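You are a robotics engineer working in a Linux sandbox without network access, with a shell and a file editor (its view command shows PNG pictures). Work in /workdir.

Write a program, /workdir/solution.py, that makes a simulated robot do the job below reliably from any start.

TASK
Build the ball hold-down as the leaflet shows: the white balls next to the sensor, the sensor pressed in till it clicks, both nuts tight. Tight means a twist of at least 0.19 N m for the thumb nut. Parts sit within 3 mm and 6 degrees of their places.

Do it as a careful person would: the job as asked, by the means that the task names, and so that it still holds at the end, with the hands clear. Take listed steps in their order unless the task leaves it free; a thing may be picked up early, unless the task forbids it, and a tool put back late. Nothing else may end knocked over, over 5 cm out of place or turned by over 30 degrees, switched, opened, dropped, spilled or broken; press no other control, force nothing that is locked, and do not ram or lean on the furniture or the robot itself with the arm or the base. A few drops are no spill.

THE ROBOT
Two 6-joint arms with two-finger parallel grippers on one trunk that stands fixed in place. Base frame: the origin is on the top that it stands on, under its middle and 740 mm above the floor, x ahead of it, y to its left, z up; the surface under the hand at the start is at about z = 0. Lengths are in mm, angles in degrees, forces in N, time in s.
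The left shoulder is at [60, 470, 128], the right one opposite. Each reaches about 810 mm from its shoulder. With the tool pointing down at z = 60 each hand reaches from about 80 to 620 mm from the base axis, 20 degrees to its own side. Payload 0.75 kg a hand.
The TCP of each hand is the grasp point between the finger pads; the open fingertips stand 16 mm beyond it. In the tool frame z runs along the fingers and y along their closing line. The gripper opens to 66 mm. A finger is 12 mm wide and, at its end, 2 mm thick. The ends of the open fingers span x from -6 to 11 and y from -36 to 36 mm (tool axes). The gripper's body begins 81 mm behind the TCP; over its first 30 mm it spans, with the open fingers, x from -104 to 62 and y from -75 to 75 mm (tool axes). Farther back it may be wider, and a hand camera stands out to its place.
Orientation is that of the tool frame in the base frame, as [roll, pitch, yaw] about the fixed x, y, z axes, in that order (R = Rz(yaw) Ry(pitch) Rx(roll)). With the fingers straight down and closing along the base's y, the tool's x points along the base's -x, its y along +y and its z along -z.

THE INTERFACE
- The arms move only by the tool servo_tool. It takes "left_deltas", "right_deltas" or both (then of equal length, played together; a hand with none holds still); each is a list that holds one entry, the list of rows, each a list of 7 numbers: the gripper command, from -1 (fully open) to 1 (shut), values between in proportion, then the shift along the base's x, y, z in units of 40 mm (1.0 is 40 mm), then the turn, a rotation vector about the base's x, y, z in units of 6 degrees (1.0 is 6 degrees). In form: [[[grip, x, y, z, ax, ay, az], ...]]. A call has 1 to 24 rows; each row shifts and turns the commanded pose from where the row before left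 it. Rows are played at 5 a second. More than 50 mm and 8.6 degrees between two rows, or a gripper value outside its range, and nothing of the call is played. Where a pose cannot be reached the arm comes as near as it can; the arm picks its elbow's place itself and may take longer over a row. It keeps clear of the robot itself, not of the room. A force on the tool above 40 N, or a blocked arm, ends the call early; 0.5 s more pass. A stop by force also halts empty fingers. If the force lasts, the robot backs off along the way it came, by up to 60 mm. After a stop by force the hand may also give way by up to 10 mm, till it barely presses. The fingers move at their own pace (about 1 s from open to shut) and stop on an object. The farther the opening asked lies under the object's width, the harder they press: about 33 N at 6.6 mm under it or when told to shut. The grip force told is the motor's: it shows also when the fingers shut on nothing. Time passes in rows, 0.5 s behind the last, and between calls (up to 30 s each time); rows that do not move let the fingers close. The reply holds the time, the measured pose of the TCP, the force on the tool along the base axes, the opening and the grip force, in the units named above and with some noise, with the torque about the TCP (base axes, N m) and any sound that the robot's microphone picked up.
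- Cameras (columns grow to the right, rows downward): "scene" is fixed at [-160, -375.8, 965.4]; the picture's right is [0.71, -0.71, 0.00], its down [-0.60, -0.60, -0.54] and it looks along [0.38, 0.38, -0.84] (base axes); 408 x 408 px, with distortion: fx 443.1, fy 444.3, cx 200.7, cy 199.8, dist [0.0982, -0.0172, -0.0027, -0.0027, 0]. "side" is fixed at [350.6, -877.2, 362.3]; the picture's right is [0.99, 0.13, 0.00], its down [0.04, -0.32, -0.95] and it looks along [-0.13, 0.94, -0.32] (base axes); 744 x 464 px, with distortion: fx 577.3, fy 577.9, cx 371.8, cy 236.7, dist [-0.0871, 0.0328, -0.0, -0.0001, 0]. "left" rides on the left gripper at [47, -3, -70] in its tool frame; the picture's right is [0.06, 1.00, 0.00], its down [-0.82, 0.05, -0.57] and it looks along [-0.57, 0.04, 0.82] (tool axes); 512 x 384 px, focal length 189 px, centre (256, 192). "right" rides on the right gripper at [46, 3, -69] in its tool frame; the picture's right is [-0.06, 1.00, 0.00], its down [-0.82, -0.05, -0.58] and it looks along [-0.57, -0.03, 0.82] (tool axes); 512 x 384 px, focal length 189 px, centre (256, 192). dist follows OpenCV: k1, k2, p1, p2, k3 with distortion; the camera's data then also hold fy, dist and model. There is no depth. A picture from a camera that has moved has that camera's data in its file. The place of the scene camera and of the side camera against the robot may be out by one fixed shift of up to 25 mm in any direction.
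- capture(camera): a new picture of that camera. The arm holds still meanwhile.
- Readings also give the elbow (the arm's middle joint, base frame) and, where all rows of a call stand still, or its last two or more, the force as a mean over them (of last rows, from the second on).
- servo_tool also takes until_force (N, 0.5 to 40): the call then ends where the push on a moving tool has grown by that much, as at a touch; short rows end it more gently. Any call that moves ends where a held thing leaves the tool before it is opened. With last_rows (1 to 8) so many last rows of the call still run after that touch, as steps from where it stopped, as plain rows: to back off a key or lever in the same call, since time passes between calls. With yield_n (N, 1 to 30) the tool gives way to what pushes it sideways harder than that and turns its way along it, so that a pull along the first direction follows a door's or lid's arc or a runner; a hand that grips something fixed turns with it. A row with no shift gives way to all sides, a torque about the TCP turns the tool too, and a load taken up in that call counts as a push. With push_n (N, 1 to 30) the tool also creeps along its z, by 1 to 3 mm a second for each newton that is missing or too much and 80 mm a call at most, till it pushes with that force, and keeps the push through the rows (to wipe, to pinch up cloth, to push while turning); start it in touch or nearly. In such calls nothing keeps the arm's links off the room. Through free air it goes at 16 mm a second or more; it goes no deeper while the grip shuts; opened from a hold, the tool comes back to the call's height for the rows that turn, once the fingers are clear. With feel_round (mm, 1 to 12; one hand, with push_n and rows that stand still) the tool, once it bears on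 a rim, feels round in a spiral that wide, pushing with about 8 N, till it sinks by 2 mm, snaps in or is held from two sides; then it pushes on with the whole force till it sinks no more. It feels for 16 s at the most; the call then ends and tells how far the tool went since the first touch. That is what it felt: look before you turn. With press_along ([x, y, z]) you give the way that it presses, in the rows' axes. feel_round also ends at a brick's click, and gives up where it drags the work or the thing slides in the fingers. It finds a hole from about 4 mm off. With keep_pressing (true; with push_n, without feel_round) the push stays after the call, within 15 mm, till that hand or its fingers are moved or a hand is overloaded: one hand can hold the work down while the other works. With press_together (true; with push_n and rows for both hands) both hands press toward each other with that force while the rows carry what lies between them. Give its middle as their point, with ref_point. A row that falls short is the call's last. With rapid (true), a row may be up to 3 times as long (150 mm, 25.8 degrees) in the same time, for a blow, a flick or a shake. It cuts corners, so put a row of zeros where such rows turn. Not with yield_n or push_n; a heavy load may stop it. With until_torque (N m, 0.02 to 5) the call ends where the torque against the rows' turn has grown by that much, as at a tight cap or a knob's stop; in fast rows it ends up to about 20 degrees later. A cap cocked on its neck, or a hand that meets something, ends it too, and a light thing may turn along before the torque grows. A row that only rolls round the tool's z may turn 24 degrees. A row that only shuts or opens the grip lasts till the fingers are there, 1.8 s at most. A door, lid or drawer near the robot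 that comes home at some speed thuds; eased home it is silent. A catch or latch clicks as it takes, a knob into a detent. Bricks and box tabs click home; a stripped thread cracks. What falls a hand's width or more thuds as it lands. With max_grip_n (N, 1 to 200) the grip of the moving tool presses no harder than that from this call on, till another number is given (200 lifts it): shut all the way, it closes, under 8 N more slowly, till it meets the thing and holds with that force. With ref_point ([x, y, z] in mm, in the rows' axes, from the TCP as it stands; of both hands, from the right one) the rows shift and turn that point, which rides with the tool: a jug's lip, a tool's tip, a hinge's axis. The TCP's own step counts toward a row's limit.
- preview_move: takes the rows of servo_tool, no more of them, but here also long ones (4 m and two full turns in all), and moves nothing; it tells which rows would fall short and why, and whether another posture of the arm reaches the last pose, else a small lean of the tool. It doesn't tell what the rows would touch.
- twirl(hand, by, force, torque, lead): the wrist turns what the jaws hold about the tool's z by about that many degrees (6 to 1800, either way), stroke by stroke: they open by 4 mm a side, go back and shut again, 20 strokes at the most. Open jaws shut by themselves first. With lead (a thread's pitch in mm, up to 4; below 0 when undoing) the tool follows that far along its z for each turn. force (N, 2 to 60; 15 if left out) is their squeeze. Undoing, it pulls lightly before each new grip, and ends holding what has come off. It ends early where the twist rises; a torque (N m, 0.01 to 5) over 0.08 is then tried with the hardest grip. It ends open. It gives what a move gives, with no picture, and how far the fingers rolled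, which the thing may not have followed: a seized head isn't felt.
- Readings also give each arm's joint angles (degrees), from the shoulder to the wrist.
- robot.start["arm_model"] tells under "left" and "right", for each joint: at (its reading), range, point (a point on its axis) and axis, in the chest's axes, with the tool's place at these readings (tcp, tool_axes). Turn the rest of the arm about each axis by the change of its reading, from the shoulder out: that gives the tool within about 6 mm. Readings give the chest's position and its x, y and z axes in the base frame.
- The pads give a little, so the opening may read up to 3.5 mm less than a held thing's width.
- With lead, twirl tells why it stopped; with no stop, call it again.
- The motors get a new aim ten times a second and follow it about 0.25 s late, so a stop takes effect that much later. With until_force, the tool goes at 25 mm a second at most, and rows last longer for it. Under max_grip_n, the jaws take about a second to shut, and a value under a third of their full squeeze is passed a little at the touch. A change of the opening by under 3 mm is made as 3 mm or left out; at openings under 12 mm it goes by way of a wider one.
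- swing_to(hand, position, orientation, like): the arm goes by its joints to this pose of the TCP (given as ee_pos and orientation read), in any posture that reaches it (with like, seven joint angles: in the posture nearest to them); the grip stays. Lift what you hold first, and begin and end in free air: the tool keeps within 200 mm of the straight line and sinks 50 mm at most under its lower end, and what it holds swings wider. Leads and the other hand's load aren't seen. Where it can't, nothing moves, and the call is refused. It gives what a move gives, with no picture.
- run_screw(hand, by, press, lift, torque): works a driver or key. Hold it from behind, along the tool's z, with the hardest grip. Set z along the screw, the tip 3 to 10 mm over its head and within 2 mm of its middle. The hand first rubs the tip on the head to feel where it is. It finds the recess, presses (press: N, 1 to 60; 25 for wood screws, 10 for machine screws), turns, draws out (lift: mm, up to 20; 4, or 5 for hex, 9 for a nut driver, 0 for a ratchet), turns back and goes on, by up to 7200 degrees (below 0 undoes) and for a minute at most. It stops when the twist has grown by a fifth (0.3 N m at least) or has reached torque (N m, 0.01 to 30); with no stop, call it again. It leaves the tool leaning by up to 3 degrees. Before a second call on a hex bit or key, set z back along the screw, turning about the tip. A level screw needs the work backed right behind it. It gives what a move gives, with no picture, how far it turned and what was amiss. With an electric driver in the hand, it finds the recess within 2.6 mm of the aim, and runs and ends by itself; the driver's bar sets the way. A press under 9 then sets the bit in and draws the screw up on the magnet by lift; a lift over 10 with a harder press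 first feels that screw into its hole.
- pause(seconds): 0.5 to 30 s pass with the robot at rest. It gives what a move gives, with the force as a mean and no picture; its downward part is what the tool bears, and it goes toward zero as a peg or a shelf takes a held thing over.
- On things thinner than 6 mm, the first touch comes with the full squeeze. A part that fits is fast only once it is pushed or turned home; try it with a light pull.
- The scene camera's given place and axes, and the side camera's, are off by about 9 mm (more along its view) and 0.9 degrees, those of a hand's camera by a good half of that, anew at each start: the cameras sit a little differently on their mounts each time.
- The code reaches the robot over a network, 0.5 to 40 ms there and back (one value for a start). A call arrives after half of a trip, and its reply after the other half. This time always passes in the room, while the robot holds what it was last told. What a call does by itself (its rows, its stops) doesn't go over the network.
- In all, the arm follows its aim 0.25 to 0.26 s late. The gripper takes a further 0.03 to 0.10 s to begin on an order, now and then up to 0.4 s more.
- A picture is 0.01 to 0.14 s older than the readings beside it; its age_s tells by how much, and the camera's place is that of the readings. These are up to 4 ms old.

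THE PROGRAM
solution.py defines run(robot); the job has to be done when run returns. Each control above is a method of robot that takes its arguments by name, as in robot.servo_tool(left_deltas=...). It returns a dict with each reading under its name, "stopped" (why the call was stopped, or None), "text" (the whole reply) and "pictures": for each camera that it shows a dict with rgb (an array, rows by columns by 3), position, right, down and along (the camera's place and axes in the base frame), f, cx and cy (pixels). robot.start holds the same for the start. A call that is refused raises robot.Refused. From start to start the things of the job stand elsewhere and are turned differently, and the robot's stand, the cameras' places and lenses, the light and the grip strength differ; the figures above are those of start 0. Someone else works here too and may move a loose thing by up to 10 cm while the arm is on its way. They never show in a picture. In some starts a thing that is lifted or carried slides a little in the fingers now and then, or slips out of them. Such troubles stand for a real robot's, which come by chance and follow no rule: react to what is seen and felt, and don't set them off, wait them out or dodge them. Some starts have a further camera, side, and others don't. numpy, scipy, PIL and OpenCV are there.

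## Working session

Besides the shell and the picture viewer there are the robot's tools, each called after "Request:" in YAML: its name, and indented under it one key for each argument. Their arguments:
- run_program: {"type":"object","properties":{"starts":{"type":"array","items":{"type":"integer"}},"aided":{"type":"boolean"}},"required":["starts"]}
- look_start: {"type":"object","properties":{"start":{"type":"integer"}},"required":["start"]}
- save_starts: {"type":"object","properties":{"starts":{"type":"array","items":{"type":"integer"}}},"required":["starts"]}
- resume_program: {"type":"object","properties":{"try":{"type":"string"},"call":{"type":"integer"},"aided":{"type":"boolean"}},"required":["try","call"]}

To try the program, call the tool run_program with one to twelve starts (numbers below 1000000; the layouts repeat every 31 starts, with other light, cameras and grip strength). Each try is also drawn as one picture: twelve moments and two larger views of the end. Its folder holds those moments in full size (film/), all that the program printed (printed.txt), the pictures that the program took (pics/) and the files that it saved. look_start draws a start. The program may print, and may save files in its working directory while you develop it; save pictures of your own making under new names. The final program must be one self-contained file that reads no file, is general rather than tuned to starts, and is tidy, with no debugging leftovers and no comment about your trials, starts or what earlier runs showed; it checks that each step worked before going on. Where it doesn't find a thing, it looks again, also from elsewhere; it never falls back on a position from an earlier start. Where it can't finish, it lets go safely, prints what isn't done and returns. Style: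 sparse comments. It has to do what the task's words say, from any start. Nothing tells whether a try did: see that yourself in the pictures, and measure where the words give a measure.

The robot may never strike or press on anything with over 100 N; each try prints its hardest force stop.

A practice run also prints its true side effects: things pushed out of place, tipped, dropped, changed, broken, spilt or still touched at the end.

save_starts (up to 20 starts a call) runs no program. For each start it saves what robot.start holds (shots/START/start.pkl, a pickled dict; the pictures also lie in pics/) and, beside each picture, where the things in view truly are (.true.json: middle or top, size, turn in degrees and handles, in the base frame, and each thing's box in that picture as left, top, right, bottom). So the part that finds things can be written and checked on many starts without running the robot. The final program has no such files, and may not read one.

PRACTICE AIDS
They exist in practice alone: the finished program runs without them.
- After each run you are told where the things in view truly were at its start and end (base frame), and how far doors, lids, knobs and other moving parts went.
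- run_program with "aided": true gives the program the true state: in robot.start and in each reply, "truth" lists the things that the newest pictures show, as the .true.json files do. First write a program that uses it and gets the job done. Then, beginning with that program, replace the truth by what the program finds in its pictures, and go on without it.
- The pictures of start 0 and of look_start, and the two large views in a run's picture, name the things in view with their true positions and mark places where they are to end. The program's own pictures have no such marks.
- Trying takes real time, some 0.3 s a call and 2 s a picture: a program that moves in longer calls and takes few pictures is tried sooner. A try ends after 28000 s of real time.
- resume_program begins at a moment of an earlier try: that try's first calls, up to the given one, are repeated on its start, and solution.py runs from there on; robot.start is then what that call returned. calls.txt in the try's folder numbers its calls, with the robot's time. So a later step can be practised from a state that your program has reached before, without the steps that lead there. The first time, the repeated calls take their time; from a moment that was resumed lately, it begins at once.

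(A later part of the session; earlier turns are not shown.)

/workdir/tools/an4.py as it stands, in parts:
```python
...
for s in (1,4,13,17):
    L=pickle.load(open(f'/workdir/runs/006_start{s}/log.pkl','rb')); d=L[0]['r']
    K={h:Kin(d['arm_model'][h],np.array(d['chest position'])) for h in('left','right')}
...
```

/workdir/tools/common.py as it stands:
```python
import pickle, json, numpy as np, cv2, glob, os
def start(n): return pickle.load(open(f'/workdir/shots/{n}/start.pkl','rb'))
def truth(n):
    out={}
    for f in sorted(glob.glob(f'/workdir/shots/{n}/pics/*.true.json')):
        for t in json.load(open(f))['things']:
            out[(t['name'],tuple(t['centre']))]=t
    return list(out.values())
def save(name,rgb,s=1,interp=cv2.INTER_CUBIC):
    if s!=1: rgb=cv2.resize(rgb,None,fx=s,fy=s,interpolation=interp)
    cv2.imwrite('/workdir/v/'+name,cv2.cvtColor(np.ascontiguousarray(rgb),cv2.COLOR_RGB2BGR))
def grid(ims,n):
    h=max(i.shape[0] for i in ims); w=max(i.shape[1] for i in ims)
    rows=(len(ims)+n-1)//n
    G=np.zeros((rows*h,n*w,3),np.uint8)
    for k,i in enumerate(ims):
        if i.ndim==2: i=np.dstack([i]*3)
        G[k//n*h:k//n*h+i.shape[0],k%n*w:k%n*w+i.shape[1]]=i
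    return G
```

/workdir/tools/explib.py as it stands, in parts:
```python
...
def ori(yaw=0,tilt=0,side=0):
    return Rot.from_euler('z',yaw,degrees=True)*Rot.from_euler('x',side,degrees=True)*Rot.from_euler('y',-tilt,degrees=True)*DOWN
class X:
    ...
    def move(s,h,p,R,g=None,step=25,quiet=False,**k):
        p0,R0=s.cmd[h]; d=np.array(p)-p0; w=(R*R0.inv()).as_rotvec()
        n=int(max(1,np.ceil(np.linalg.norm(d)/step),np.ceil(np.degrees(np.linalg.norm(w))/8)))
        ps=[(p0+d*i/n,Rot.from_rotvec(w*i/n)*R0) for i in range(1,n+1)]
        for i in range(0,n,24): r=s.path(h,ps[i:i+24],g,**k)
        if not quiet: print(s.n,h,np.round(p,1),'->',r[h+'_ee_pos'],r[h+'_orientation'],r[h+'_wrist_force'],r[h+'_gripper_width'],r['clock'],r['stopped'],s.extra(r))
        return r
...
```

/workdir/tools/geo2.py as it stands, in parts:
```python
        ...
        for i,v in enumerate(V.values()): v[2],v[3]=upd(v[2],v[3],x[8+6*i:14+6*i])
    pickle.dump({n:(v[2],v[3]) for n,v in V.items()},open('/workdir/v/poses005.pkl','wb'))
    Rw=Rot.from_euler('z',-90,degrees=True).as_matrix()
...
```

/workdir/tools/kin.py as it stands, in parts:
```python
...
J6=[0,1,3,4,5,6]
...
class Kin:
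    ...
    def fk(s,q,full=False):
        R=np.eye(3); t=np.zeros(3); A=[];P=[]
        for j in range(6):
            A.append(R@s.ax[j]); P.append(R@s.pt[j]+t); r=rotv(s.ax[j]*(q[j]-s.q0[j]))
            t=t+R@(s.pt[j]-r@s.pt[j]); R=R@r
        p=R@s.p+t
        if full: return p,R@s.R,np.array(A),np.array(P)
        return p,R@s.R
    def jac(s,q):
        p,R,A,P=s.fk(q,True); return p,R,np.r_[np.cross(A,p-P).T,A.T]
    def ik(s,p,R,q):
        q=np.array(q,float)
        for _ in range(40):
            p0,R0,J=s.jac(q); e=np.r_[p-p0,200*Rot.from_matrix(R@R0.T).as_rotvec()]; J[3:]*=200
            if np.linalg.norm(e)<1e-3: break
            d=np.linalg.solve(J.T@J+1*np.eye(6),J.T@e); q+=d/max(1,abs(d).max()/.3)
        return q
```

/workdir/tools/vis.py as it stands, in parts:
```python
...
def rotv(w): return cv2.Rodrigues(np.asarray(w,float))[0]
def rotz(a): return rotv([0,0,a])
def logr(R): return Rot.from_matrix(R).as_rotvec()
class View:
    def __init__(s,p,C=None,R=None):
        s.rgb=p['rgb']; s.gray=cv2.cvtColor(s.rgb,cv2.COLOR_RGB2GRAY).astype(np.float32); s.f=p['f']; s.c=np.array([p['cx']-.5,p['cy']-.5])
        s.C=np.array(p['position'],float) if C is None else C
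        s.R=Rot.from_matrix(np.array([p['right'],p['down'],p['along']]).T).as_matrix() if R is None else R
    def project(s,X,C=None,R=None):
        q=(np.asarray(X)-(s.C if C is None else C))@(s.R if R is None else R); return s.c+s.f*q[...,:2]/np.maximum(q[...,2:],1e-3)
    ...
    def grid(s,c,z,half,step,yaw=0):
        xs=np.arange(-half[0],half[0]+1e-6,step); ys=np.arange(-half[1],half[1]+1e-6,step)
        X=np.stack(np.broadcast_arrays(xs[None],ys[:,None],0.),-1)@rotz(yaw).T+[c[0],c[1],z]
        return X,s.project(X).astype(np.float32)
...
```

```bash
cd /workdir
cd tools; python3 - <<'EOF'
from common import *; from kin import *; from vis import *
np.set_printoptions(suppress=True,linewidth=220,precision=2)
OUT=pickle.load(open('/workdir/v/obs006.pkl','rb'))
for s in (4,17):
  D=OUT[s]; O=[o for o in D['obs'] if o['h']=='left']
  MR=Rot.from_matrix([o['Rm'].T@o['Rn'] for o in O]).mean().as_matrix(); Mp=np.mean([o['Rm'].T@(o['Cn']-o['p']) for o in O],0)
  for o in O[::2]: print(s,o['tag'],o['Cn']-o['Rn']@MR.T@Mp-o['p'],np.degrees(logr(o['Rn']@MR.T@o['Rm'].T)))
L=pickle.load(open('/workdir/runs/005_start0/log.pkl','rb'))
caps={e['n']:e['pictures'][e['h']]['rgb'][::-1,::-1] for e in L if e['kind']=='cap'}
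def crop(n,x,y,w=50): return cv2.resize(np.ascontiguousarray(caps[n][y-w:y+w,x-w:x+w]),(400,400),interpolation=cv2.INTER_CUBIC)
ims=[crop(54,258,260,40),crop(54,440,235,45),crop(86,440,325,58),crop(86,258,248,30),crop(104,255,235,55),crop(78,265,245,40),crop(78,135,340,42),crop(42,272,290,55)]
ims=[(255*(i/255)**.7).astype(np.uint8) for i in ims]
save('a.png',grid(ims,4))
EOF
```

```text
4 j0+1 [-0.06  0.42  0.04] [ 0.08 -0.04  0.05]
4 j1+1 [ 0.16  0.43 -0.03] [ 0.07 -0.04 -0.02]
4 j2+1 [-0.15  0.56  0.17] [ 0.03 -0.05 -0.  ]
4 j3+1 [ 0.23  0.42 -0.25] [ 0.02  0.02 -0.  ]
4 j4+1 [ 0.04  0.25 -0.1 ] [-0.04 -0.01 -0.04]
4 j5+1 [-0.12  0.49 -0.42] [ 0.02 -0.06  0.04]
4 dither [-0.37  0.31 -0.04] [ 0.03 -0.01  0.06]
4 dither [-0.13  0.72 -0.44] [0.02 0.02 0.03]
4 wide [-0.32  1.42  0.1 ] [ 0.17 -0.05 -0.01]
4 wide [-0.61  0.72 -0.69] [ 0.1  -0.02  0.02]
4 wide [ 0.99  0.31 -0.16] [-0.1  -0.02  0.02]
4 wide [ 1.03  0.58 -0.13] [ 0.02 -0.11 -0.02]
4 wide [0.61 0.55 0.4 ] [-0.09  0.    0.03]
4 wide [1.2  1.32 0.1 ] [ 0.09 -0.13  0.03]
4 wide [-0.71  1.11 -0.09] [ 0.07  0.02 -0.09]
4 wide [-0.07  0.5   0.38] [ 0.07 -0.05 -0.05]
4 wide [0.86 0.94 0.12] [ 0.02 -0.08 -0.03]
17 j0+1 [-0.09  0.18  0.08] [ 0.01 -0.    0.01]
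17 j1+1 [ 0.09  0.13 -0.17] [-0.04  0.02  0.01]
17 j2+1 [-0.28  0.1   0.22] [-0.06  0.03 -0.02]
17 j3+1 [-0.25  0.34  0.05] [-0.06 -0.06 -0.01]
17 j4+1 [-0.09  0.37  0.01] [-0.01 -0.04  0.04]
17 j5+1 [-0.15  0.13 -0.47] [-0.02 -0.07  0.02]
17 dither [-0.27  0.37  0.12] [-0.04 -0.01 -0.05]
17 dither [-0.21  0.01 -0.09] [-0.01 -0.05 -0.04]
17 wide [-1.04  0.62 -0.04] [-0.11 -0.06 -0.1 ]
17 wide [-0.54  0.41 -0.56] [-0.   -0.17  0.01]
17 wide [0.28 1.24 0.01] [-0.13  0.05  0.04]
17 wide [0.56 0.55 0.03] [-0.04  0.04 -0.09]
17 wide [ 0.68  0.74 -0.5 ] [-0.03  0.    0.06]
17 wide [ 0.59  0.49 -0.11] [-0.14  0.07  0.01]
17 wide [ 0.25  1.36 -0.28] [-0.16  0.09  0.02]
17 wide [-1.12  0.6  -0.05] [ 0.01 -0.02 -0.03]
17 wide [ 0.55  0.88 -0.11] [-0.04  0.05 -0.02]
```

View /workdir/v/a.png

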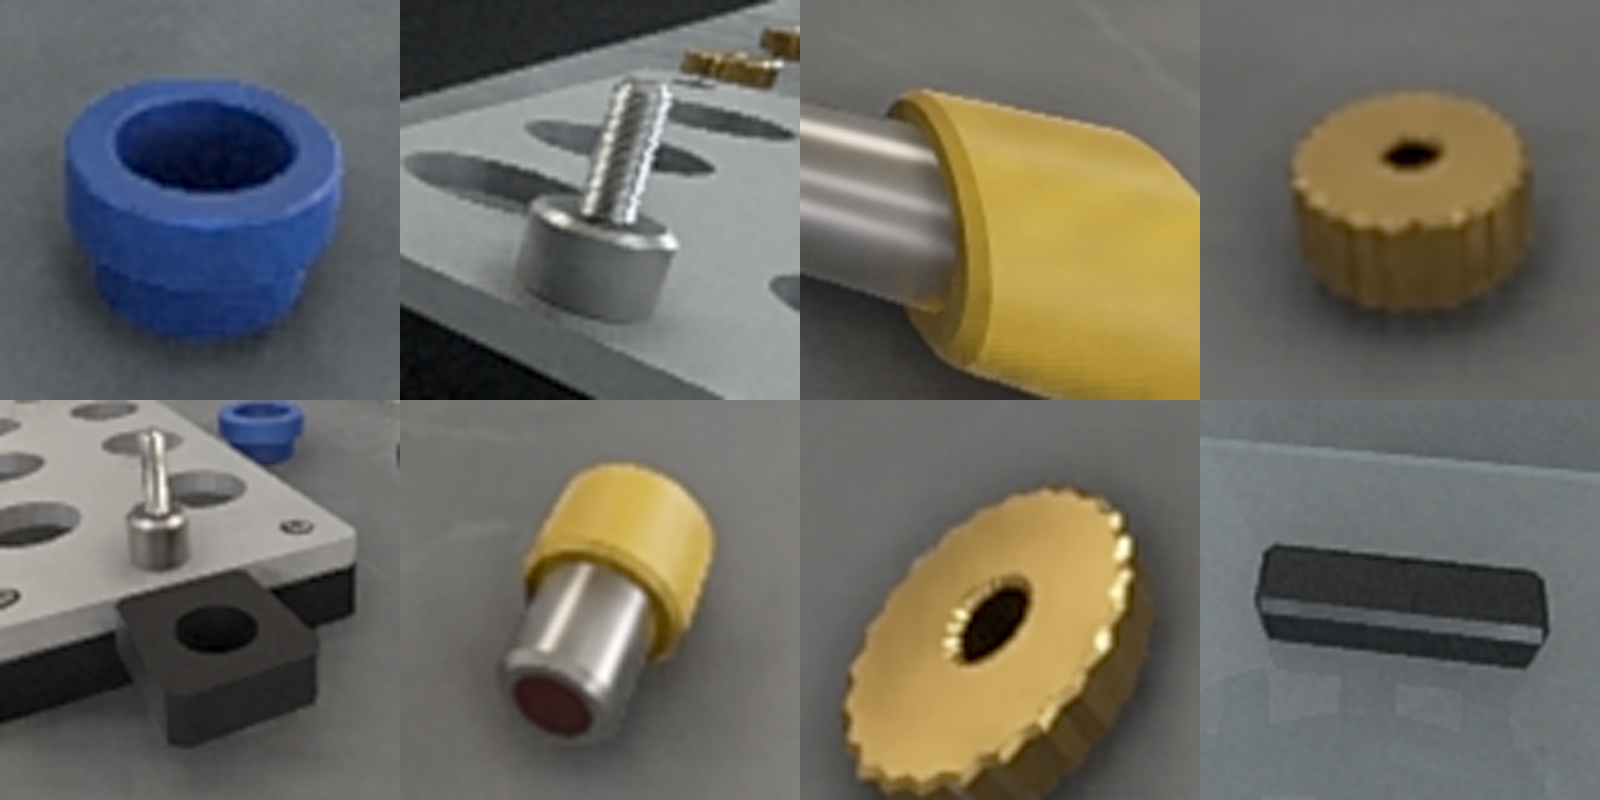

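```bash
cd /workdir/tools; cat > an6.py <<'EOF'
from common import *; from kin import *; from vis import *
np.set_printoptions(suppress=True,linewidth=220,precision=2)
OUT=pickle.load(open('/workdir/v/obs006.pkl','rb'))
for s,D in OUT.items():
  for h in('left','right'):
    O=[o for o in D['obs'] if o['h']==h]
    A=np.vstack([np.c_[o['Rm'],np.eye(3)] for o in O]); b=np.concatenate([o['Cn']-o['p'] for o in O]); x=np.linalg.lstsq(A,b,rcond=None)[0]
    print(s,h,x,(A@x-b).reshape(-1,3).std(0))
V=[]
for s in (1,4,13,17):
    L=pickle.load(open(f'/workdir/runs/006_start{s}/log.pkl','rb')); O=OUT[s]['obs']
    for e in L[1:]:
        if e['kind']=='cap' and e['tag']=='wide':
            p=e['pictures'][e['h']]
            for o in O:
                if np.allclose(o['Cn'],p['position']): V.append(View(p,o['C'],o['R']))
print(len(V))
def avg(X,sel):
    ims=[]
    for v in V:
        uv=v.project(X).astype(np.float32); m=uv.mean((0,1))
        if not(20<m[0]<490 and 15<m[1]<370) or (m[1]>150 and abs(m[0]-256)>35+(m[1]-170)*.35) or not sel(v): continue
        ims.append(cv2.remap(v.gray,uv[...,0],uv[...,1],cv2.INTER_CUBIC))
    return np.median(ims,0),len(ims)
def ruler(im,x0,y0,s,step=5,flip=False):
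    im=np.dstack([np.clip(im,0,255).astype(np.uint8)]*3)
    for k in range(0,int(im.shape[1]/s)+1):
        if (k+x0)%step==0: cv2.line(im,(int(k*s),0),(int(k*s),8),(255,255,0)); cv2.putText(im,str(k+x0),(int(k*s)-8,20),0,.35,(255,255,0))
    for k in range(0,int(im.shape[0]/s)+1):
        y=y0-k if flip else y0+k
        if y%step==0: cv2.line(im,(0,int(k*s)),(8,int(k*s)),(255,255,0)); cv2.putText(im,str(y),(10,int(k*s)+4),0,.35,(255,255,0))
    return im
ims=[]
for z in(0,-2,-4,-6):
    xs=np.arange(100,150,1/8); ys=np.arange(-25,25,1/8); X=np.stack(np.broadcast_arrays(xs[None],ys[:,None],float(z)),-1)
    im,n=avg(X,lambda v:v.C[0]>60); ims.append(ruler(im*3,100,-25,8))
for z in(12,13,36):
    xs=np.arange(70,120,1/8); ys=np.arange(-25,25,1/8); X=np.stack(np.broadcast_arrays(xs[None],ys[:,None],float(z)),-1)
    im,n=avg(X,lambda v:True); ims.append(ruler(im*1.2,70,-25,8))
P=pickle.load(open('/workdir/v/poses005.pkl','rb')); L=pickle.load(open('/workdir/runs/005_start0/log.pkl','rb')); caps={e['n']:e['pictures'][e['h']] for e in L if e['kind']=='cap'}
v=View(caps[32],*P[32]); ys=np.arange(-25,25,1/8); zs=np.arange(42,-8,-1/8); X=np.stack(np.broadcast_arrays(95.,ys[None],zs[:,None]),-1); uv=v.project(X).astype(np.float32)
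ims.append(ruler(cv2.remap(v.gray,uv[...,0],uv[...,1],cv2.INTER_CUBIC),-25,42,8,flip=True))
save('a.png',grid(ims,4))
EOF
python3 an6.py
```

```text
1 left [ 47.28  -2.82 -70.01   0.34   0.79  -0.23] [0.18 0.18 0.18]
1 right [ 47.38   2.9  -70.08  -0.44   0.31  -0.13] [0.15 0.17 0.15]
4 left [ 47.26  -2.83 -70.12   0.18   1.15  -0.4 ] [0.17 0.13 0.21]
4 right [ 47.35   2.87 -69.97  -0.7    0.12  -0.01] [0.11 0.16 0.13]
13 left [ 47.25  -2.85 -69.92  -0.96   0.05  -0.2 ] [0.14 0.18 0.16]
13 right [ 47.37   2.82 -70.07  -0.01  -0.65  -0.12] [0.13 0.17 0.17]
17 left [ 47.21  -2.78 -70.01  -0.33   1.12  -0.33] [0.11 0.16 0.19]
17 right [ 47.28   2.84 -69.97  -0.79  -0.16  -0.11] [0.17 0.15 0.14]
144
```

View /workdir/v/a.png

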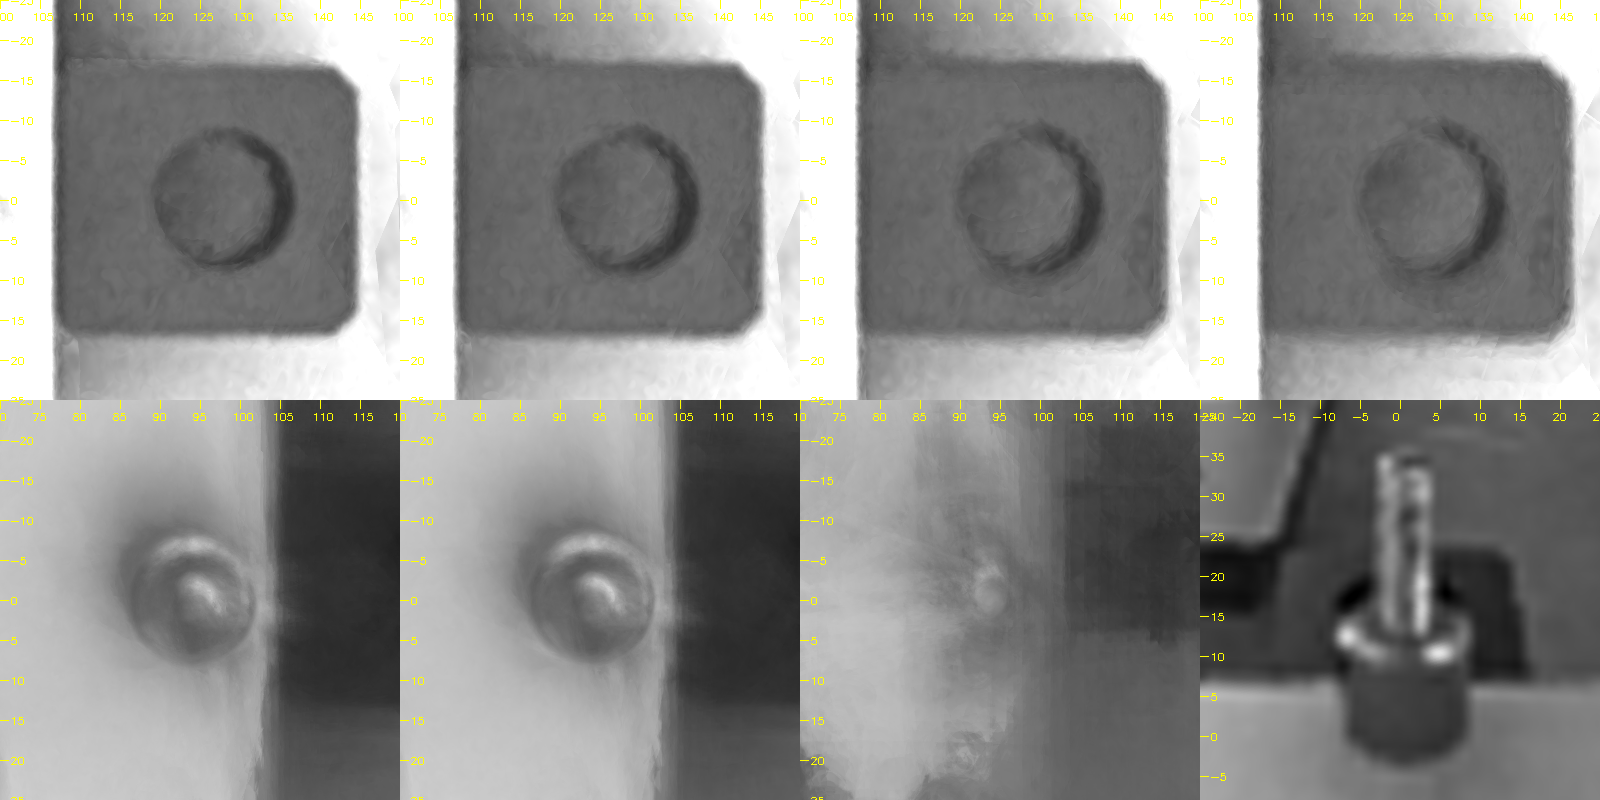

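```bash
cd /workdir
cd tools; python3 - <<'EOF'
from common import *
ims=[]
for s in (1,13):
    L=pickle.load(open(f'/workdir/runs/006_start{s}/log.pkl','rb'))
    E=[e for e in L[1:] if e['kind']=='cap' and e['tag']=='grip']
    print([e['r'][e['h']+'_gripper_width'] for e in E])
    if s==1:
        for e in E[:4]: ims.append((255*(e['pictures'][e['h']]['rgb']/255)**.6).astype(np.uint8)[90:384,56:456])
    for e in (E[0],E[4]):
        im=(255*(e['pictures'][e['h']]['rgb']/255)**.6).astype(np.uint8)
        ims.append(np.hstack([cv2.resize(im[145:219,165:215],None,fx=4,fy=4,interpolation=cv2.INTER_CUBIC),cv2.resize(im[145:219,297:347],None,fx=4,fy=4,interpolation=cv2.INTER_CUBIC)]))
save('a.png',grid(ims,4))
EOF
```

```text
[66.0, 39.9, 23.1, 0.0, 66.0, 39.9, 23.1, 0.0]
[66.1, 40.0, 23.0, 0.0, 66.1, 40.0, 23.0, 0.0]
```

View /workdir/v/a.png

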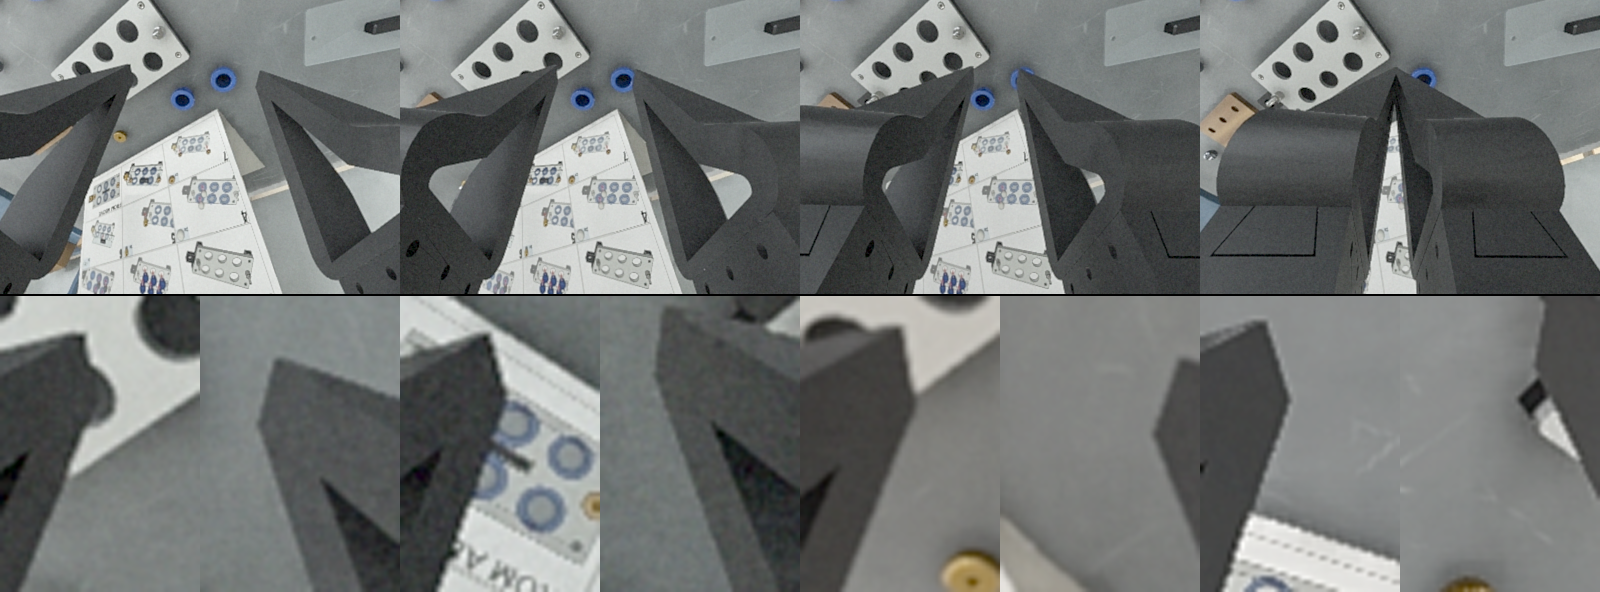

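```bash
cd /workdir/tools; cat > an7.py <<'EOF'
from common import *; from kin import *; from vis import *
np.set_printoptions(suppress=True,linewidth=220,precision=2)
OUT=pickle.load(open('/workdir/v/obs006.pkl','rb'))
def grav(K,q):
    p,R,A,P=K.fk(q,True); W=P[4]
    pts=[((P[1]+P[2])/2,.8,2),((P[2]+W)/2,.7,3),(W+R[:,2]*80,.9,6)]
    t=np.zeros(6)
    for x,m,n in pts:
        for j in range(n): t[j]+=A[j]@np.cross((x-P[j])/1000,[0,0,-9.81*m])
    return t
runs=[]
for s,D in OUT.items():
  L=pickle.load(open(f'/workdir/runs/006_start{s}/log.pkl','rb'))
  for h in('left','right'):
    K=D['K'][h]; O=[o for o in D['obs'] if o['h']==h]
    Mp=np.array([47.3,-2.83 if h=='left' else 2.83,-70.]); MR=Rot.from_matrix([o['Rm'].T@o['Rn'] for o in O]).mean().as_matrix()
    b=np.mean([o['Cn']-o['p']-o['Rm']@Mp for o in O],0); O=O[:12:4]+O[16:]
    for o in O:
        R=o['Rn']@MR.T; o['qq']=K.ik(o['Cn']-b-R@Mp,R,o['q']); o['g']=grav(K,o['qq'])
        o['L']=np.linalg.cholesky(np.linalg.inv(np.linalg.inv(o['H'])*.25**2+np.diag([.1]*3+[.0005]*3)**2))
    G=np.array([View(e['pictures'][h]).gray for e in L[1:] if e['kind']=='cap' and e['h']==h and e['tag']=='wide'])
    runs.append(dict(s=s,h=h,K=K,O=O,Mp=Mp,MR=MR,D=D,G=np.median(G,0)))
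def model(r,x,g,o):
    p,R=r['K'].fk(o['qq']+np.radians(x[:6]+g*o['g'])); return p+R@(r['Mp']+x[6:9]),R@r['MR']@rotv(np.radians(x[9:12]))
def res1(r,x,g,zp,O):
    D=r['D']; Rw=rotz(D['yaw']+x[14]/57.3); cw=np.r_[D['c'][:2]+x[12:14],zp]; out=[]
    for o in O:
        C,R=model(r,x,g,o); out.append(o['L'].T@np.r_[Rw.T@(C-cw)-o['C'],logr(o['R'].T@Rw.T@R)])
    return np.r_[np.concatenate(out),x/np.r_[[2]*6,[5]*3,[.4]*3,.5,.5,.4]]
def res(z): return np.r_[np.concatenate([res1(r,z[7+15*i:22+15*i],z[:6],26+z[6],r['O']) for i,r in enumerate(runs)]),z[:6],z[6]/2]
S=np.zeros((len(res(np.zeros(127))),127),bool); S[:,:7]=1; k=0
for i,r in enumerate(runs): n=6*len(r['O'])+15; S[k:k+n,7+15*i:22+15*i]=1; k+=n
sol=least_squares(res,np.zeros(127),jac_sparsity=S,x_scale='jac'); z=sol.x; print(z[:7],np.sqrt(np.mean(sol.fun**2)))
ims=[]
for i,r in enumerate(runs):
    x=z[7+15*i:22+15*i]; r['x']=x; print(r['s'],r['h'],x)
    C=r['Mp']+x[6:9]; R=r['MR']@rotv(np.radians(x[9:12]))
    P=np.array([[a,b*33,16] for a in(-6,6) for b in(-1,1)],float); q=(P-C)@R; uv=[255.5,191.5]+189.1*q[:,:2]/q[:,2:]
    im=cv2.resize(np.clip(r['G'][135:205,160:360]*2,0,255).astype(np.uint8),None,fx=4,fy=4,interpolation=cv2.INTER_CUBIC); im=np.dstack([im]*3)
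    for u in uv: cv2.circle(im,(int((u[0]-160+.5)*4),int((u[1]-135+.5)*4)),2,(255,0,0),-1)
    ims.append(im)
pickle.dump((runs,z),open('/workdir/v/cal006.pkl','wb'))
save('a.png',grid(ims,2))
EOF
time python3 an7.py
```

```text
[ 0.   -0.01  0.08  0.09 -0.03 -0.28  0.05] 1.7250190453470842
1 left [-1.81  0.05 -0.56  3.56  1.89 -1.35  1.65  1.34 -3.01  0.36  0.52  0.42 -0.07 -0.26  0.84]
1 right [ 0.95  0.08 -0.31 -1.77 -0.86 -1.32  1.04  3.62 -6.95 -0.52 -0.24 -0.26  0.49  1.08  0.36]
4 left [-0.15  0.05 -0.09 -1.26  1.59 -1.68  3.2  -2.04  0.73  0.06 -0.31 -0.12 -2.12  3.66  0.58]
4 right [-0.17  0.17 -0.4  -0.37  0.9  -0.11  0.94 -0.38 -3.32  0.26 -0.27 -0.2  -0.35 -0.56 -0.32]
13 left [ 0.09  0.39 -0.52 -1.16  1.07  1.5  -4.35 -4.49  9.82 -0.17  0.06  0.   -0.93  1.83  0.11]
13 right [-0.34  0.23 -0.17  0.54  0.12  0.14 -7.8  -2.12  8.66 -0.18  0.46  0.34  0.15  0.27  0.29]
17 left [ 0.15 -0.19 -0.49  0.59 -0.59 -3.18 -2.09 -1.55 -0.57 -0.18 -0.08  0.12  0.94 -1.94  0.24]
17 right [ 0.36 -0.06  0.   -1.55  0.16  0.67  0.24  3.69  3.03  0.06 -0.31 -0.21 -0.53 -1.24  0.04]
real	0m18.219s
user	0m18.077s
sys	0m0.260s
```

View /workdir/v/a.png

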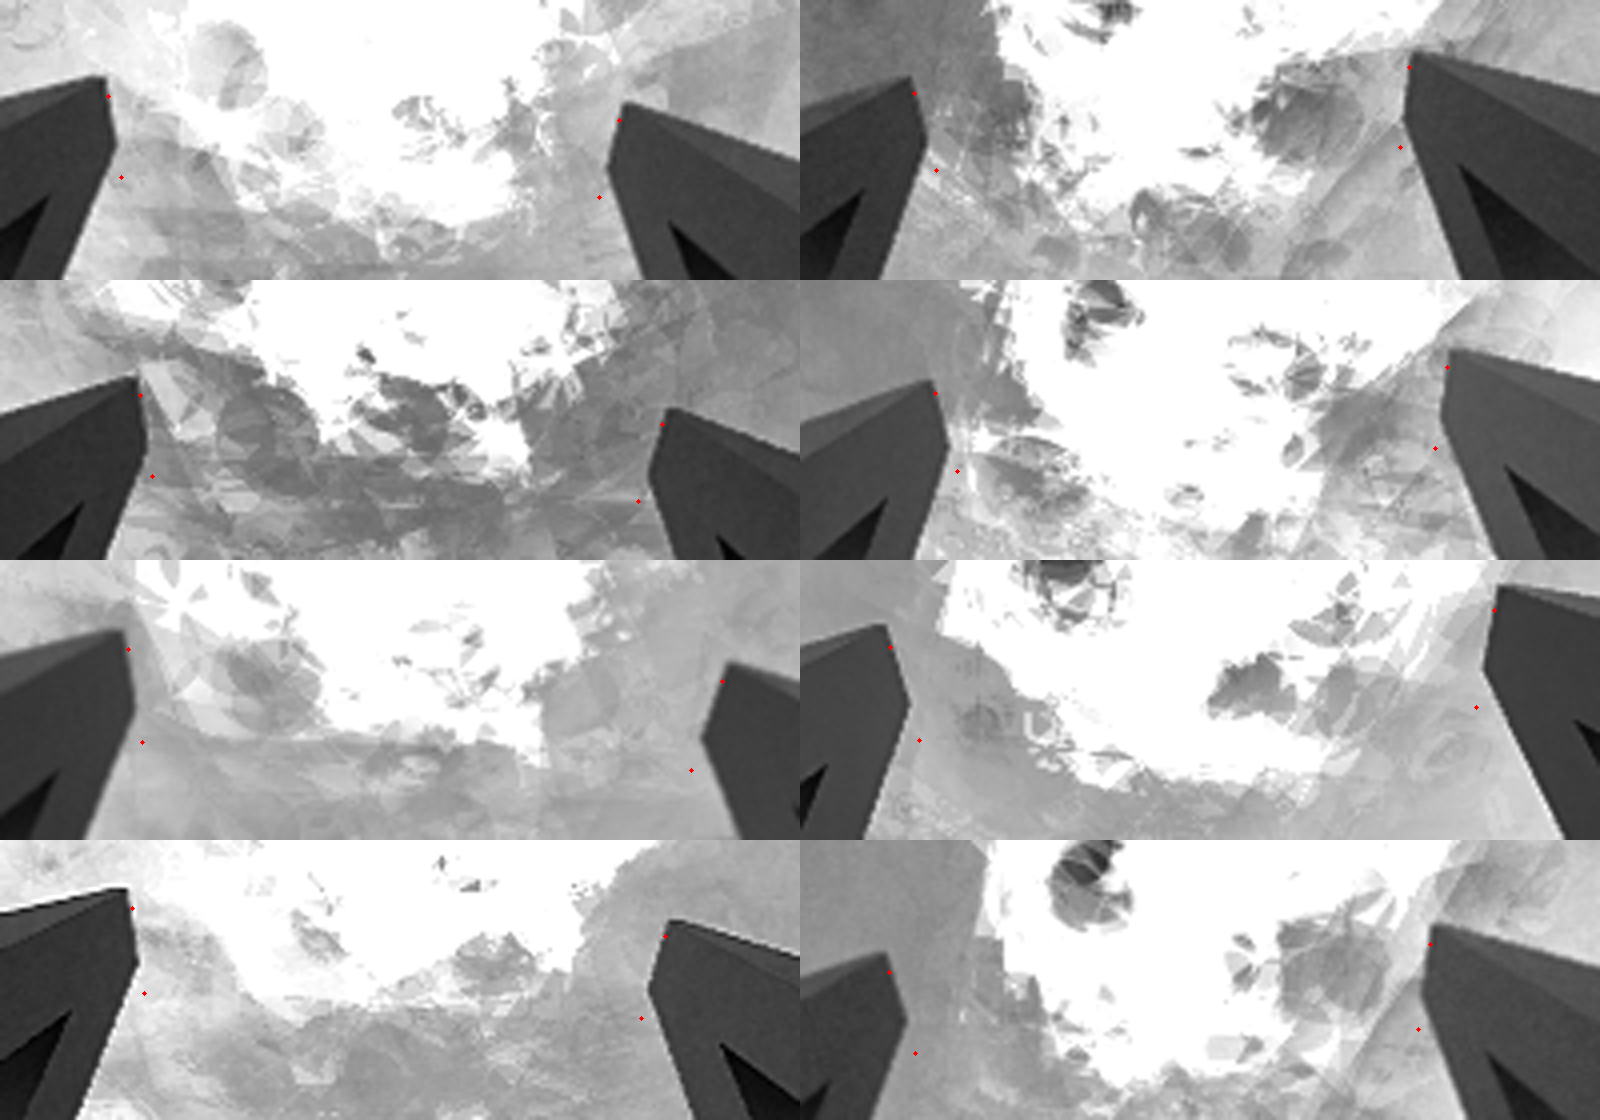

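```bash
cd /workdir
cd tools; python3 - <<'EOF'
from common import *
def projd(p,X):
    R=np.array([p['right'],p['down'],p['along']]); K=np.array([[p['f'],0,p['cx']],[0,p['fy'],p['cy']],[0,0,1]])
    return cv2.projectPoints((X.reshape(-1,3)-p['position'])@R.T,np.zeros(3),np.zeros(3),K,np.array(p['dist']))[0].reshape(X.shape[:-1]+(2,)).astype(np.float32)
ims=[]
for n in range(31):
    d=start(n); c=min(('scene','side'),key=lambda c:(d['pictures'][c]['position'][0]>500)*5+d['pictures'][c]['along'][2]); p=d['pictures'][c]
    xs=np.arange(700,-100,-4.); ys=np.arange(560,-560,-4.); X=np.stack(np.broadcast_arrays(xs[:,None],ys[None],0.),-1); uv=projd(p,X)
    im=cv2.remap(p['rgb'],uv[...,0],uv[...,1],cv2.INTER_LINEAR); im=(255*(im/255)**.7).astype(np.uint8)
    for x in(500,): cv2.line(im,(0,(700-x)//4),(280,(700-x)//4),(255,0,0))
    for y in(-200,200): cv2.line(im,((560-y)//4,0),((560-y)//4,60),(255,0,0))
    cv2.putText(im,str(n),(5,195),0,0.6,(255,255,0),2); ims.append(im)
save('a.png',grid(ims,6))
EOF
```

```text
(no output)
```

View /workdir/v/a.png

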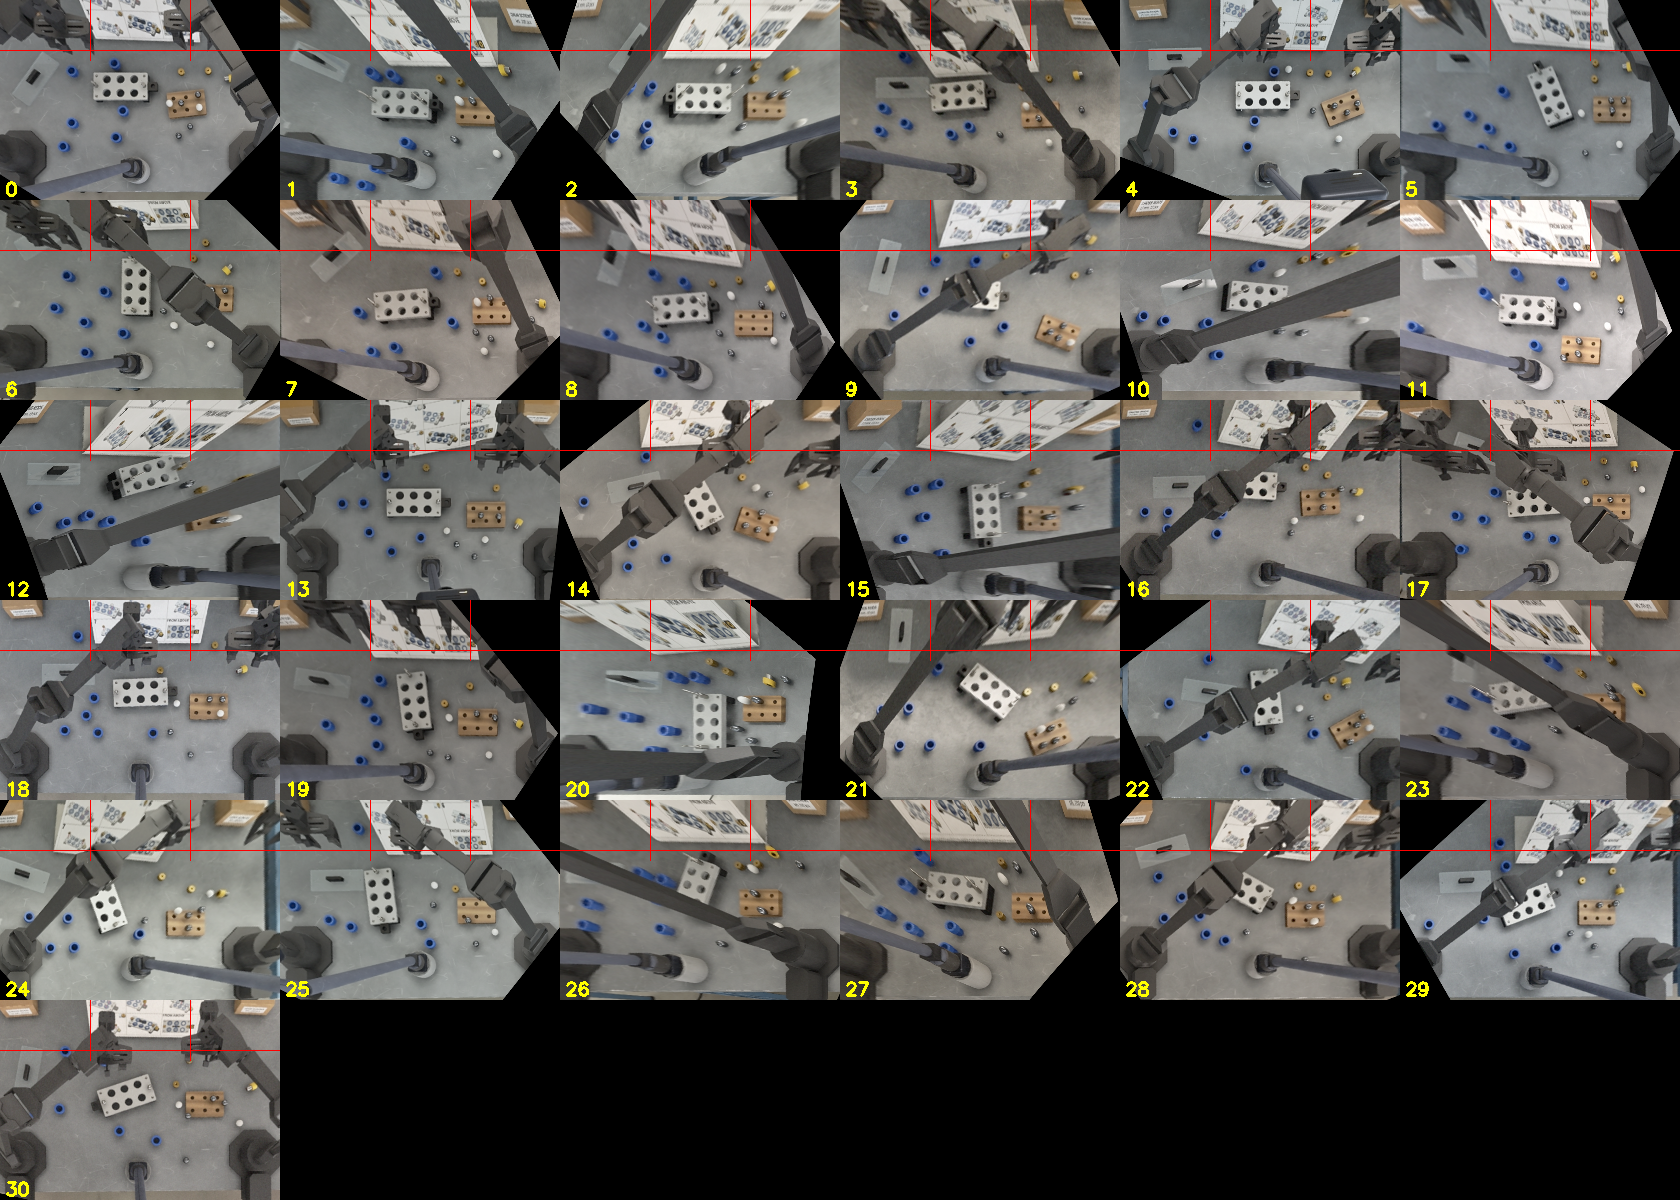

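```bash
cd /workdir
cat > tools/e4.py <<'EOF'
def run(robot):
    x=X(robot); rng=np.random.default_rng(1); H=('left','right')
    K={h:Kin(robot.start['arm_model'][h],np.array(robot.start['chest position'])) for h in H}
    out=[]
    def qm(h):
        r=x.last; return K[h].ik(np.array(r[h+'_ee_pos']),Rot.from_euler('xyz',r[h+'_orientation'],degrees=True).as_matrix(),np.radians(np.array(r[h+'_joint angles'])[J6]))
    def play(ds,tag):
        kw={}
        for h in H:
            rows=[]; p0,R0=x.cmd[h]
            for d in ds:
                p,R=K[h].fk(q0[h]+d); R=Rot.from_matrix(R)
                rows.append([-1.,*map(float,(p-p0)/40),*map(float,np.degrees((R*R0.inv()).as_rotvec())/6)]); p0,R0=p,R
            x.cmd[h]=(p0,R0); kw[h+'_deltas']=[rows]
        x.last=r=robot.servo_tool(**kw)
        for h in H: out.append(dict(h=h,tag=tag,post=post,d=ds[-1],q=qm(h)-q0[h],J=K[h].jac(q0[h])[2],F=np.r_[r[h+'_wrist_force'],r[h+'_ft_torque']],t=r['clock']))
    try:
        for post,P in enumerate(([300,10,120],[260,280,90])):
            q0={}
            for h,sg in(('right',-1),('left',1)):
                p=np.array([P[0],P[1]*sg,P[2]],float)
                if post==0: p=np.array([60,470*sg,0])+[550*np.cos(.85),-550*np.sin(.85)*sg,0]+[0,0,100]; p=np.array([60+550*np.cos(.6),sg*(470-550*np.sin(.6)),90]) if False else np.array([60+545*np.cos(.35),sg*(470-545*np.sin(.35)),110])
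                x.move(h,p,ori(-70*sg if post==0 else -40*sg),quiet=True); q0[h]=K[h].ik(p,x.cmd[h][1].as_matrix(),qm(h))
            u=np.radians([.5,-1,1,.5,-.5,.5])
            play([-2*u,-2*u],'init')
            for a in list(np.arange(-1.75,2.01,.25))+list(np.arange(1.75,-2.01,-.25)): play([a*u],'sweep')
            D=np.radians([.4,-1,1,.35,-.45,.45])
            pats={'A':[1.6,-1.4,1.2,-1,.8,-.6,.4,0],'B':[2.2,-2.1,2,-1.9,1.8,-1.7,1.6,-1.5,1.4,-1.3,1.2,-1.1,1,-.9,.8,-.7,0],'C':[a for a in(1.6,-1.45,1.3,-1.15,1,-.85,.7,-.55) for _ in(0,1)]+[0]}
            for name,pat in pats.items():
                for k in range(5):
                    d=np.radians(rng.choice([-2.5,2.5],6))
                    play([d*.5,d,d,d*.5,d*0]+[a*D for a in pat],name)
    finally: pickle.dump(out,open('log.pkl','wb'))
EOF
cat tools/explib.py tools/kin.py tools/e4.py > solution.py
```

```text
(no output)
```

Request:
run_program:
  starts: [6,21]

```text
start 6: the program ran to its end; ended at 192 s after 100 calls; force stops 0; side effects: none; picture: runs/007_start6/film.png
truly, at the start (base frame, mm): ball carrier middle [325.0, -3.0, 31.0], turned -1.0 degrees; ball cup middle [225.0, 317.0, 11.0], turned 27.0 degrees; ball cup middle [169.0, 203.0, 11.0], turned -132.0 degrees; ball cup middle [288.0, 123.0, 11.0], turned -163.0 degrees; ball cup middle [127.0, 51.0, 11.0], turned -37.0 degrees; ball cup middle [52.0, 199.0, 11.0], turned 136.0 degrees; ball cup middle [349.0, 268.0, 11.0], turned -28.0 degrees; steel ball middle [294.0, -297.0, 22.0], turned -92.0 degrees; steel ball middle [216.0, -102.0, 13.0], turned -21.0 degrees; steel ball middle [292.0, -347.0, 22.0], turned -92.0 degrees; steel ball middle [244.0, -295.0, 22.0], turned -92.0 degrees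; nylon ball middle [160.0, -143.0, 13.0], turned 44.0 degrees; nylon ball middle [87.0, -287.0, 13.0], turned -34.0 degrees; ball cover middle [506.0, 381.0, 14.0], turned 121.0 degrees; thumb nut middle [421.0, -219.0, 7.0], turned -119.0 degrees; thumb nut middle [483.0, -267.0, 7.0], turned 33.0 degrees
truly, at the end (base frame, mm): ball carrier middle [325.0, -3.0, 31.0], turned -1.0 degrees; ball cup middle [225.0, 317.0, 11.0], turned 27.0 degrees; ball cup middle [169.0, 203.0, 11.0], turned -132.0 degrees; ball cup middle [288.0, 123.0, 11.0], turned -163.0 degrees; ball cup middle [127.0, 51.0, 11.0], turned -37.0 degrees; ball cup middle [52.0, 199.0, 11.0], turned 136.0 degrees; ball cup middle [349.0, 268.0, 11.0], turned -28.0 degrees; steel ball middle [294.0, -297.0, 22.0], turned -92.0 degrees; steel ball middle [216.0, -102.0, 13.0], turned -21.0 degrees; steel ball middle [292.0, -347.0, 22.0], turned -92.0 degrees; steel ball middle [244.0, -295.0, 22.0], turned -92.0 degrees; nylon ball middle [160.0, -143.0, 13.0], turned 44.0 degrees; nylon ball middle [87.0, -287.0, 13.0], turned -34.0 degrees; ball cover middle [506.0, 381.0, 14.0], turned 121.0 degrees; thumb nut middle [421.0, -219.0, 7.0], turned -119.0 degrees; thumb nut middle [483.0, -267.0, 7.0], turned 33.0 degrees

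start 21: the program ran to its end; ended at 192 s after 100 calls; force stops 0; side effects: none; picture: runs/007_start21/film.png
truly, at the start (base frame, mm): ball carrier middle [337.0, -8.0, 31.0], turned 52.0 degrees; ball cup middle [117.0, 9.0, 11.0], turned 164.0 degrees; ball cup middle [420.0, 173.0, 11.0], turned 26.0 degrees; ball cup middle [120.0, 202.0, 11.0], turned -162.0 degrees; ball cup middle [118.0, 319.0, 11.0], turned 139.0 degrees; ball cup middle [255.0, 391.0, 11.0], turned -88.0 degrees; ball cup middle [263.0, 285.0, 11.0], turned 153.0 degrees; steel ball middle [183.0, -256.0, 22.0], turned -69.0 degrees; steel ball middle [118.0, -227.0, 22.0], turned -69.0 degrees; steel ball middle [297.0, -354.0, 13.0], turned 86.0 degrees; steel ball middle [136.0, -274.0, 22.0], turned -69.0 degrees; nylon ball middle [177.0, -215.0, 25.0], turned -145.0 degrees; nylon ball middle [268.0, -302.0, 13.0], turned -64.0 degrees; ball cover middle [562.0, 315.0, 14.0], turned -3.0 degrees; thumb nut middle [332.0, -177.0, 7.0], turned 93.0 degrees; thumb nut middle [350.0, -281.0, 7.0], turned 62.0 degrees
truly, at the end (base frame, mm): ball carrier middle [337.0, -8.0, 31.0], turned 52.0 degrees; ball cup middle [117.0, 9.0, 11.0], turned 164.0 degrees; ball cup middle [420.0, 173.0, 11.0], turned 26.0 degrees; ball cup middle [120.0, 202.0, 11.0], turned -162.0 degrees; ball cup middle [118.0, 319.0, 11.0], turned 139.0 degrees; ball cup middle [255.0, 391.0, 11.0], turned -88.0 degrees; ball cup middle [263.0, 285.0, 11.0], turned 153.0 degrees; steel ball middle [183.0, -256.0, 22.0], turned -69.0 degrees; steel ball middle [118.0, -227.0, 22.0], turned -69.0 degrees; steel ball middle [297.0, -354.0, 13.0], turned 86.0 degrees; steel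 ball middle [136.0, -274.0, 22.0], turned -69.0 degrees; nylon ball middle [177.0, -215.0, 25.0], turned -145.0 degrees; nylon ball middle [268.0, -302.0, 13.0], turned -64.0 degrees; ball cover middle [562.0, 315.0, 14.0], turned -3.0 degrees; thumb nut middle [332.0, -177.0, 7.0], turned 93.0 degrees; thumb nut middle [350.0, -281.0, 7.0], turned 62.0 degrees
```

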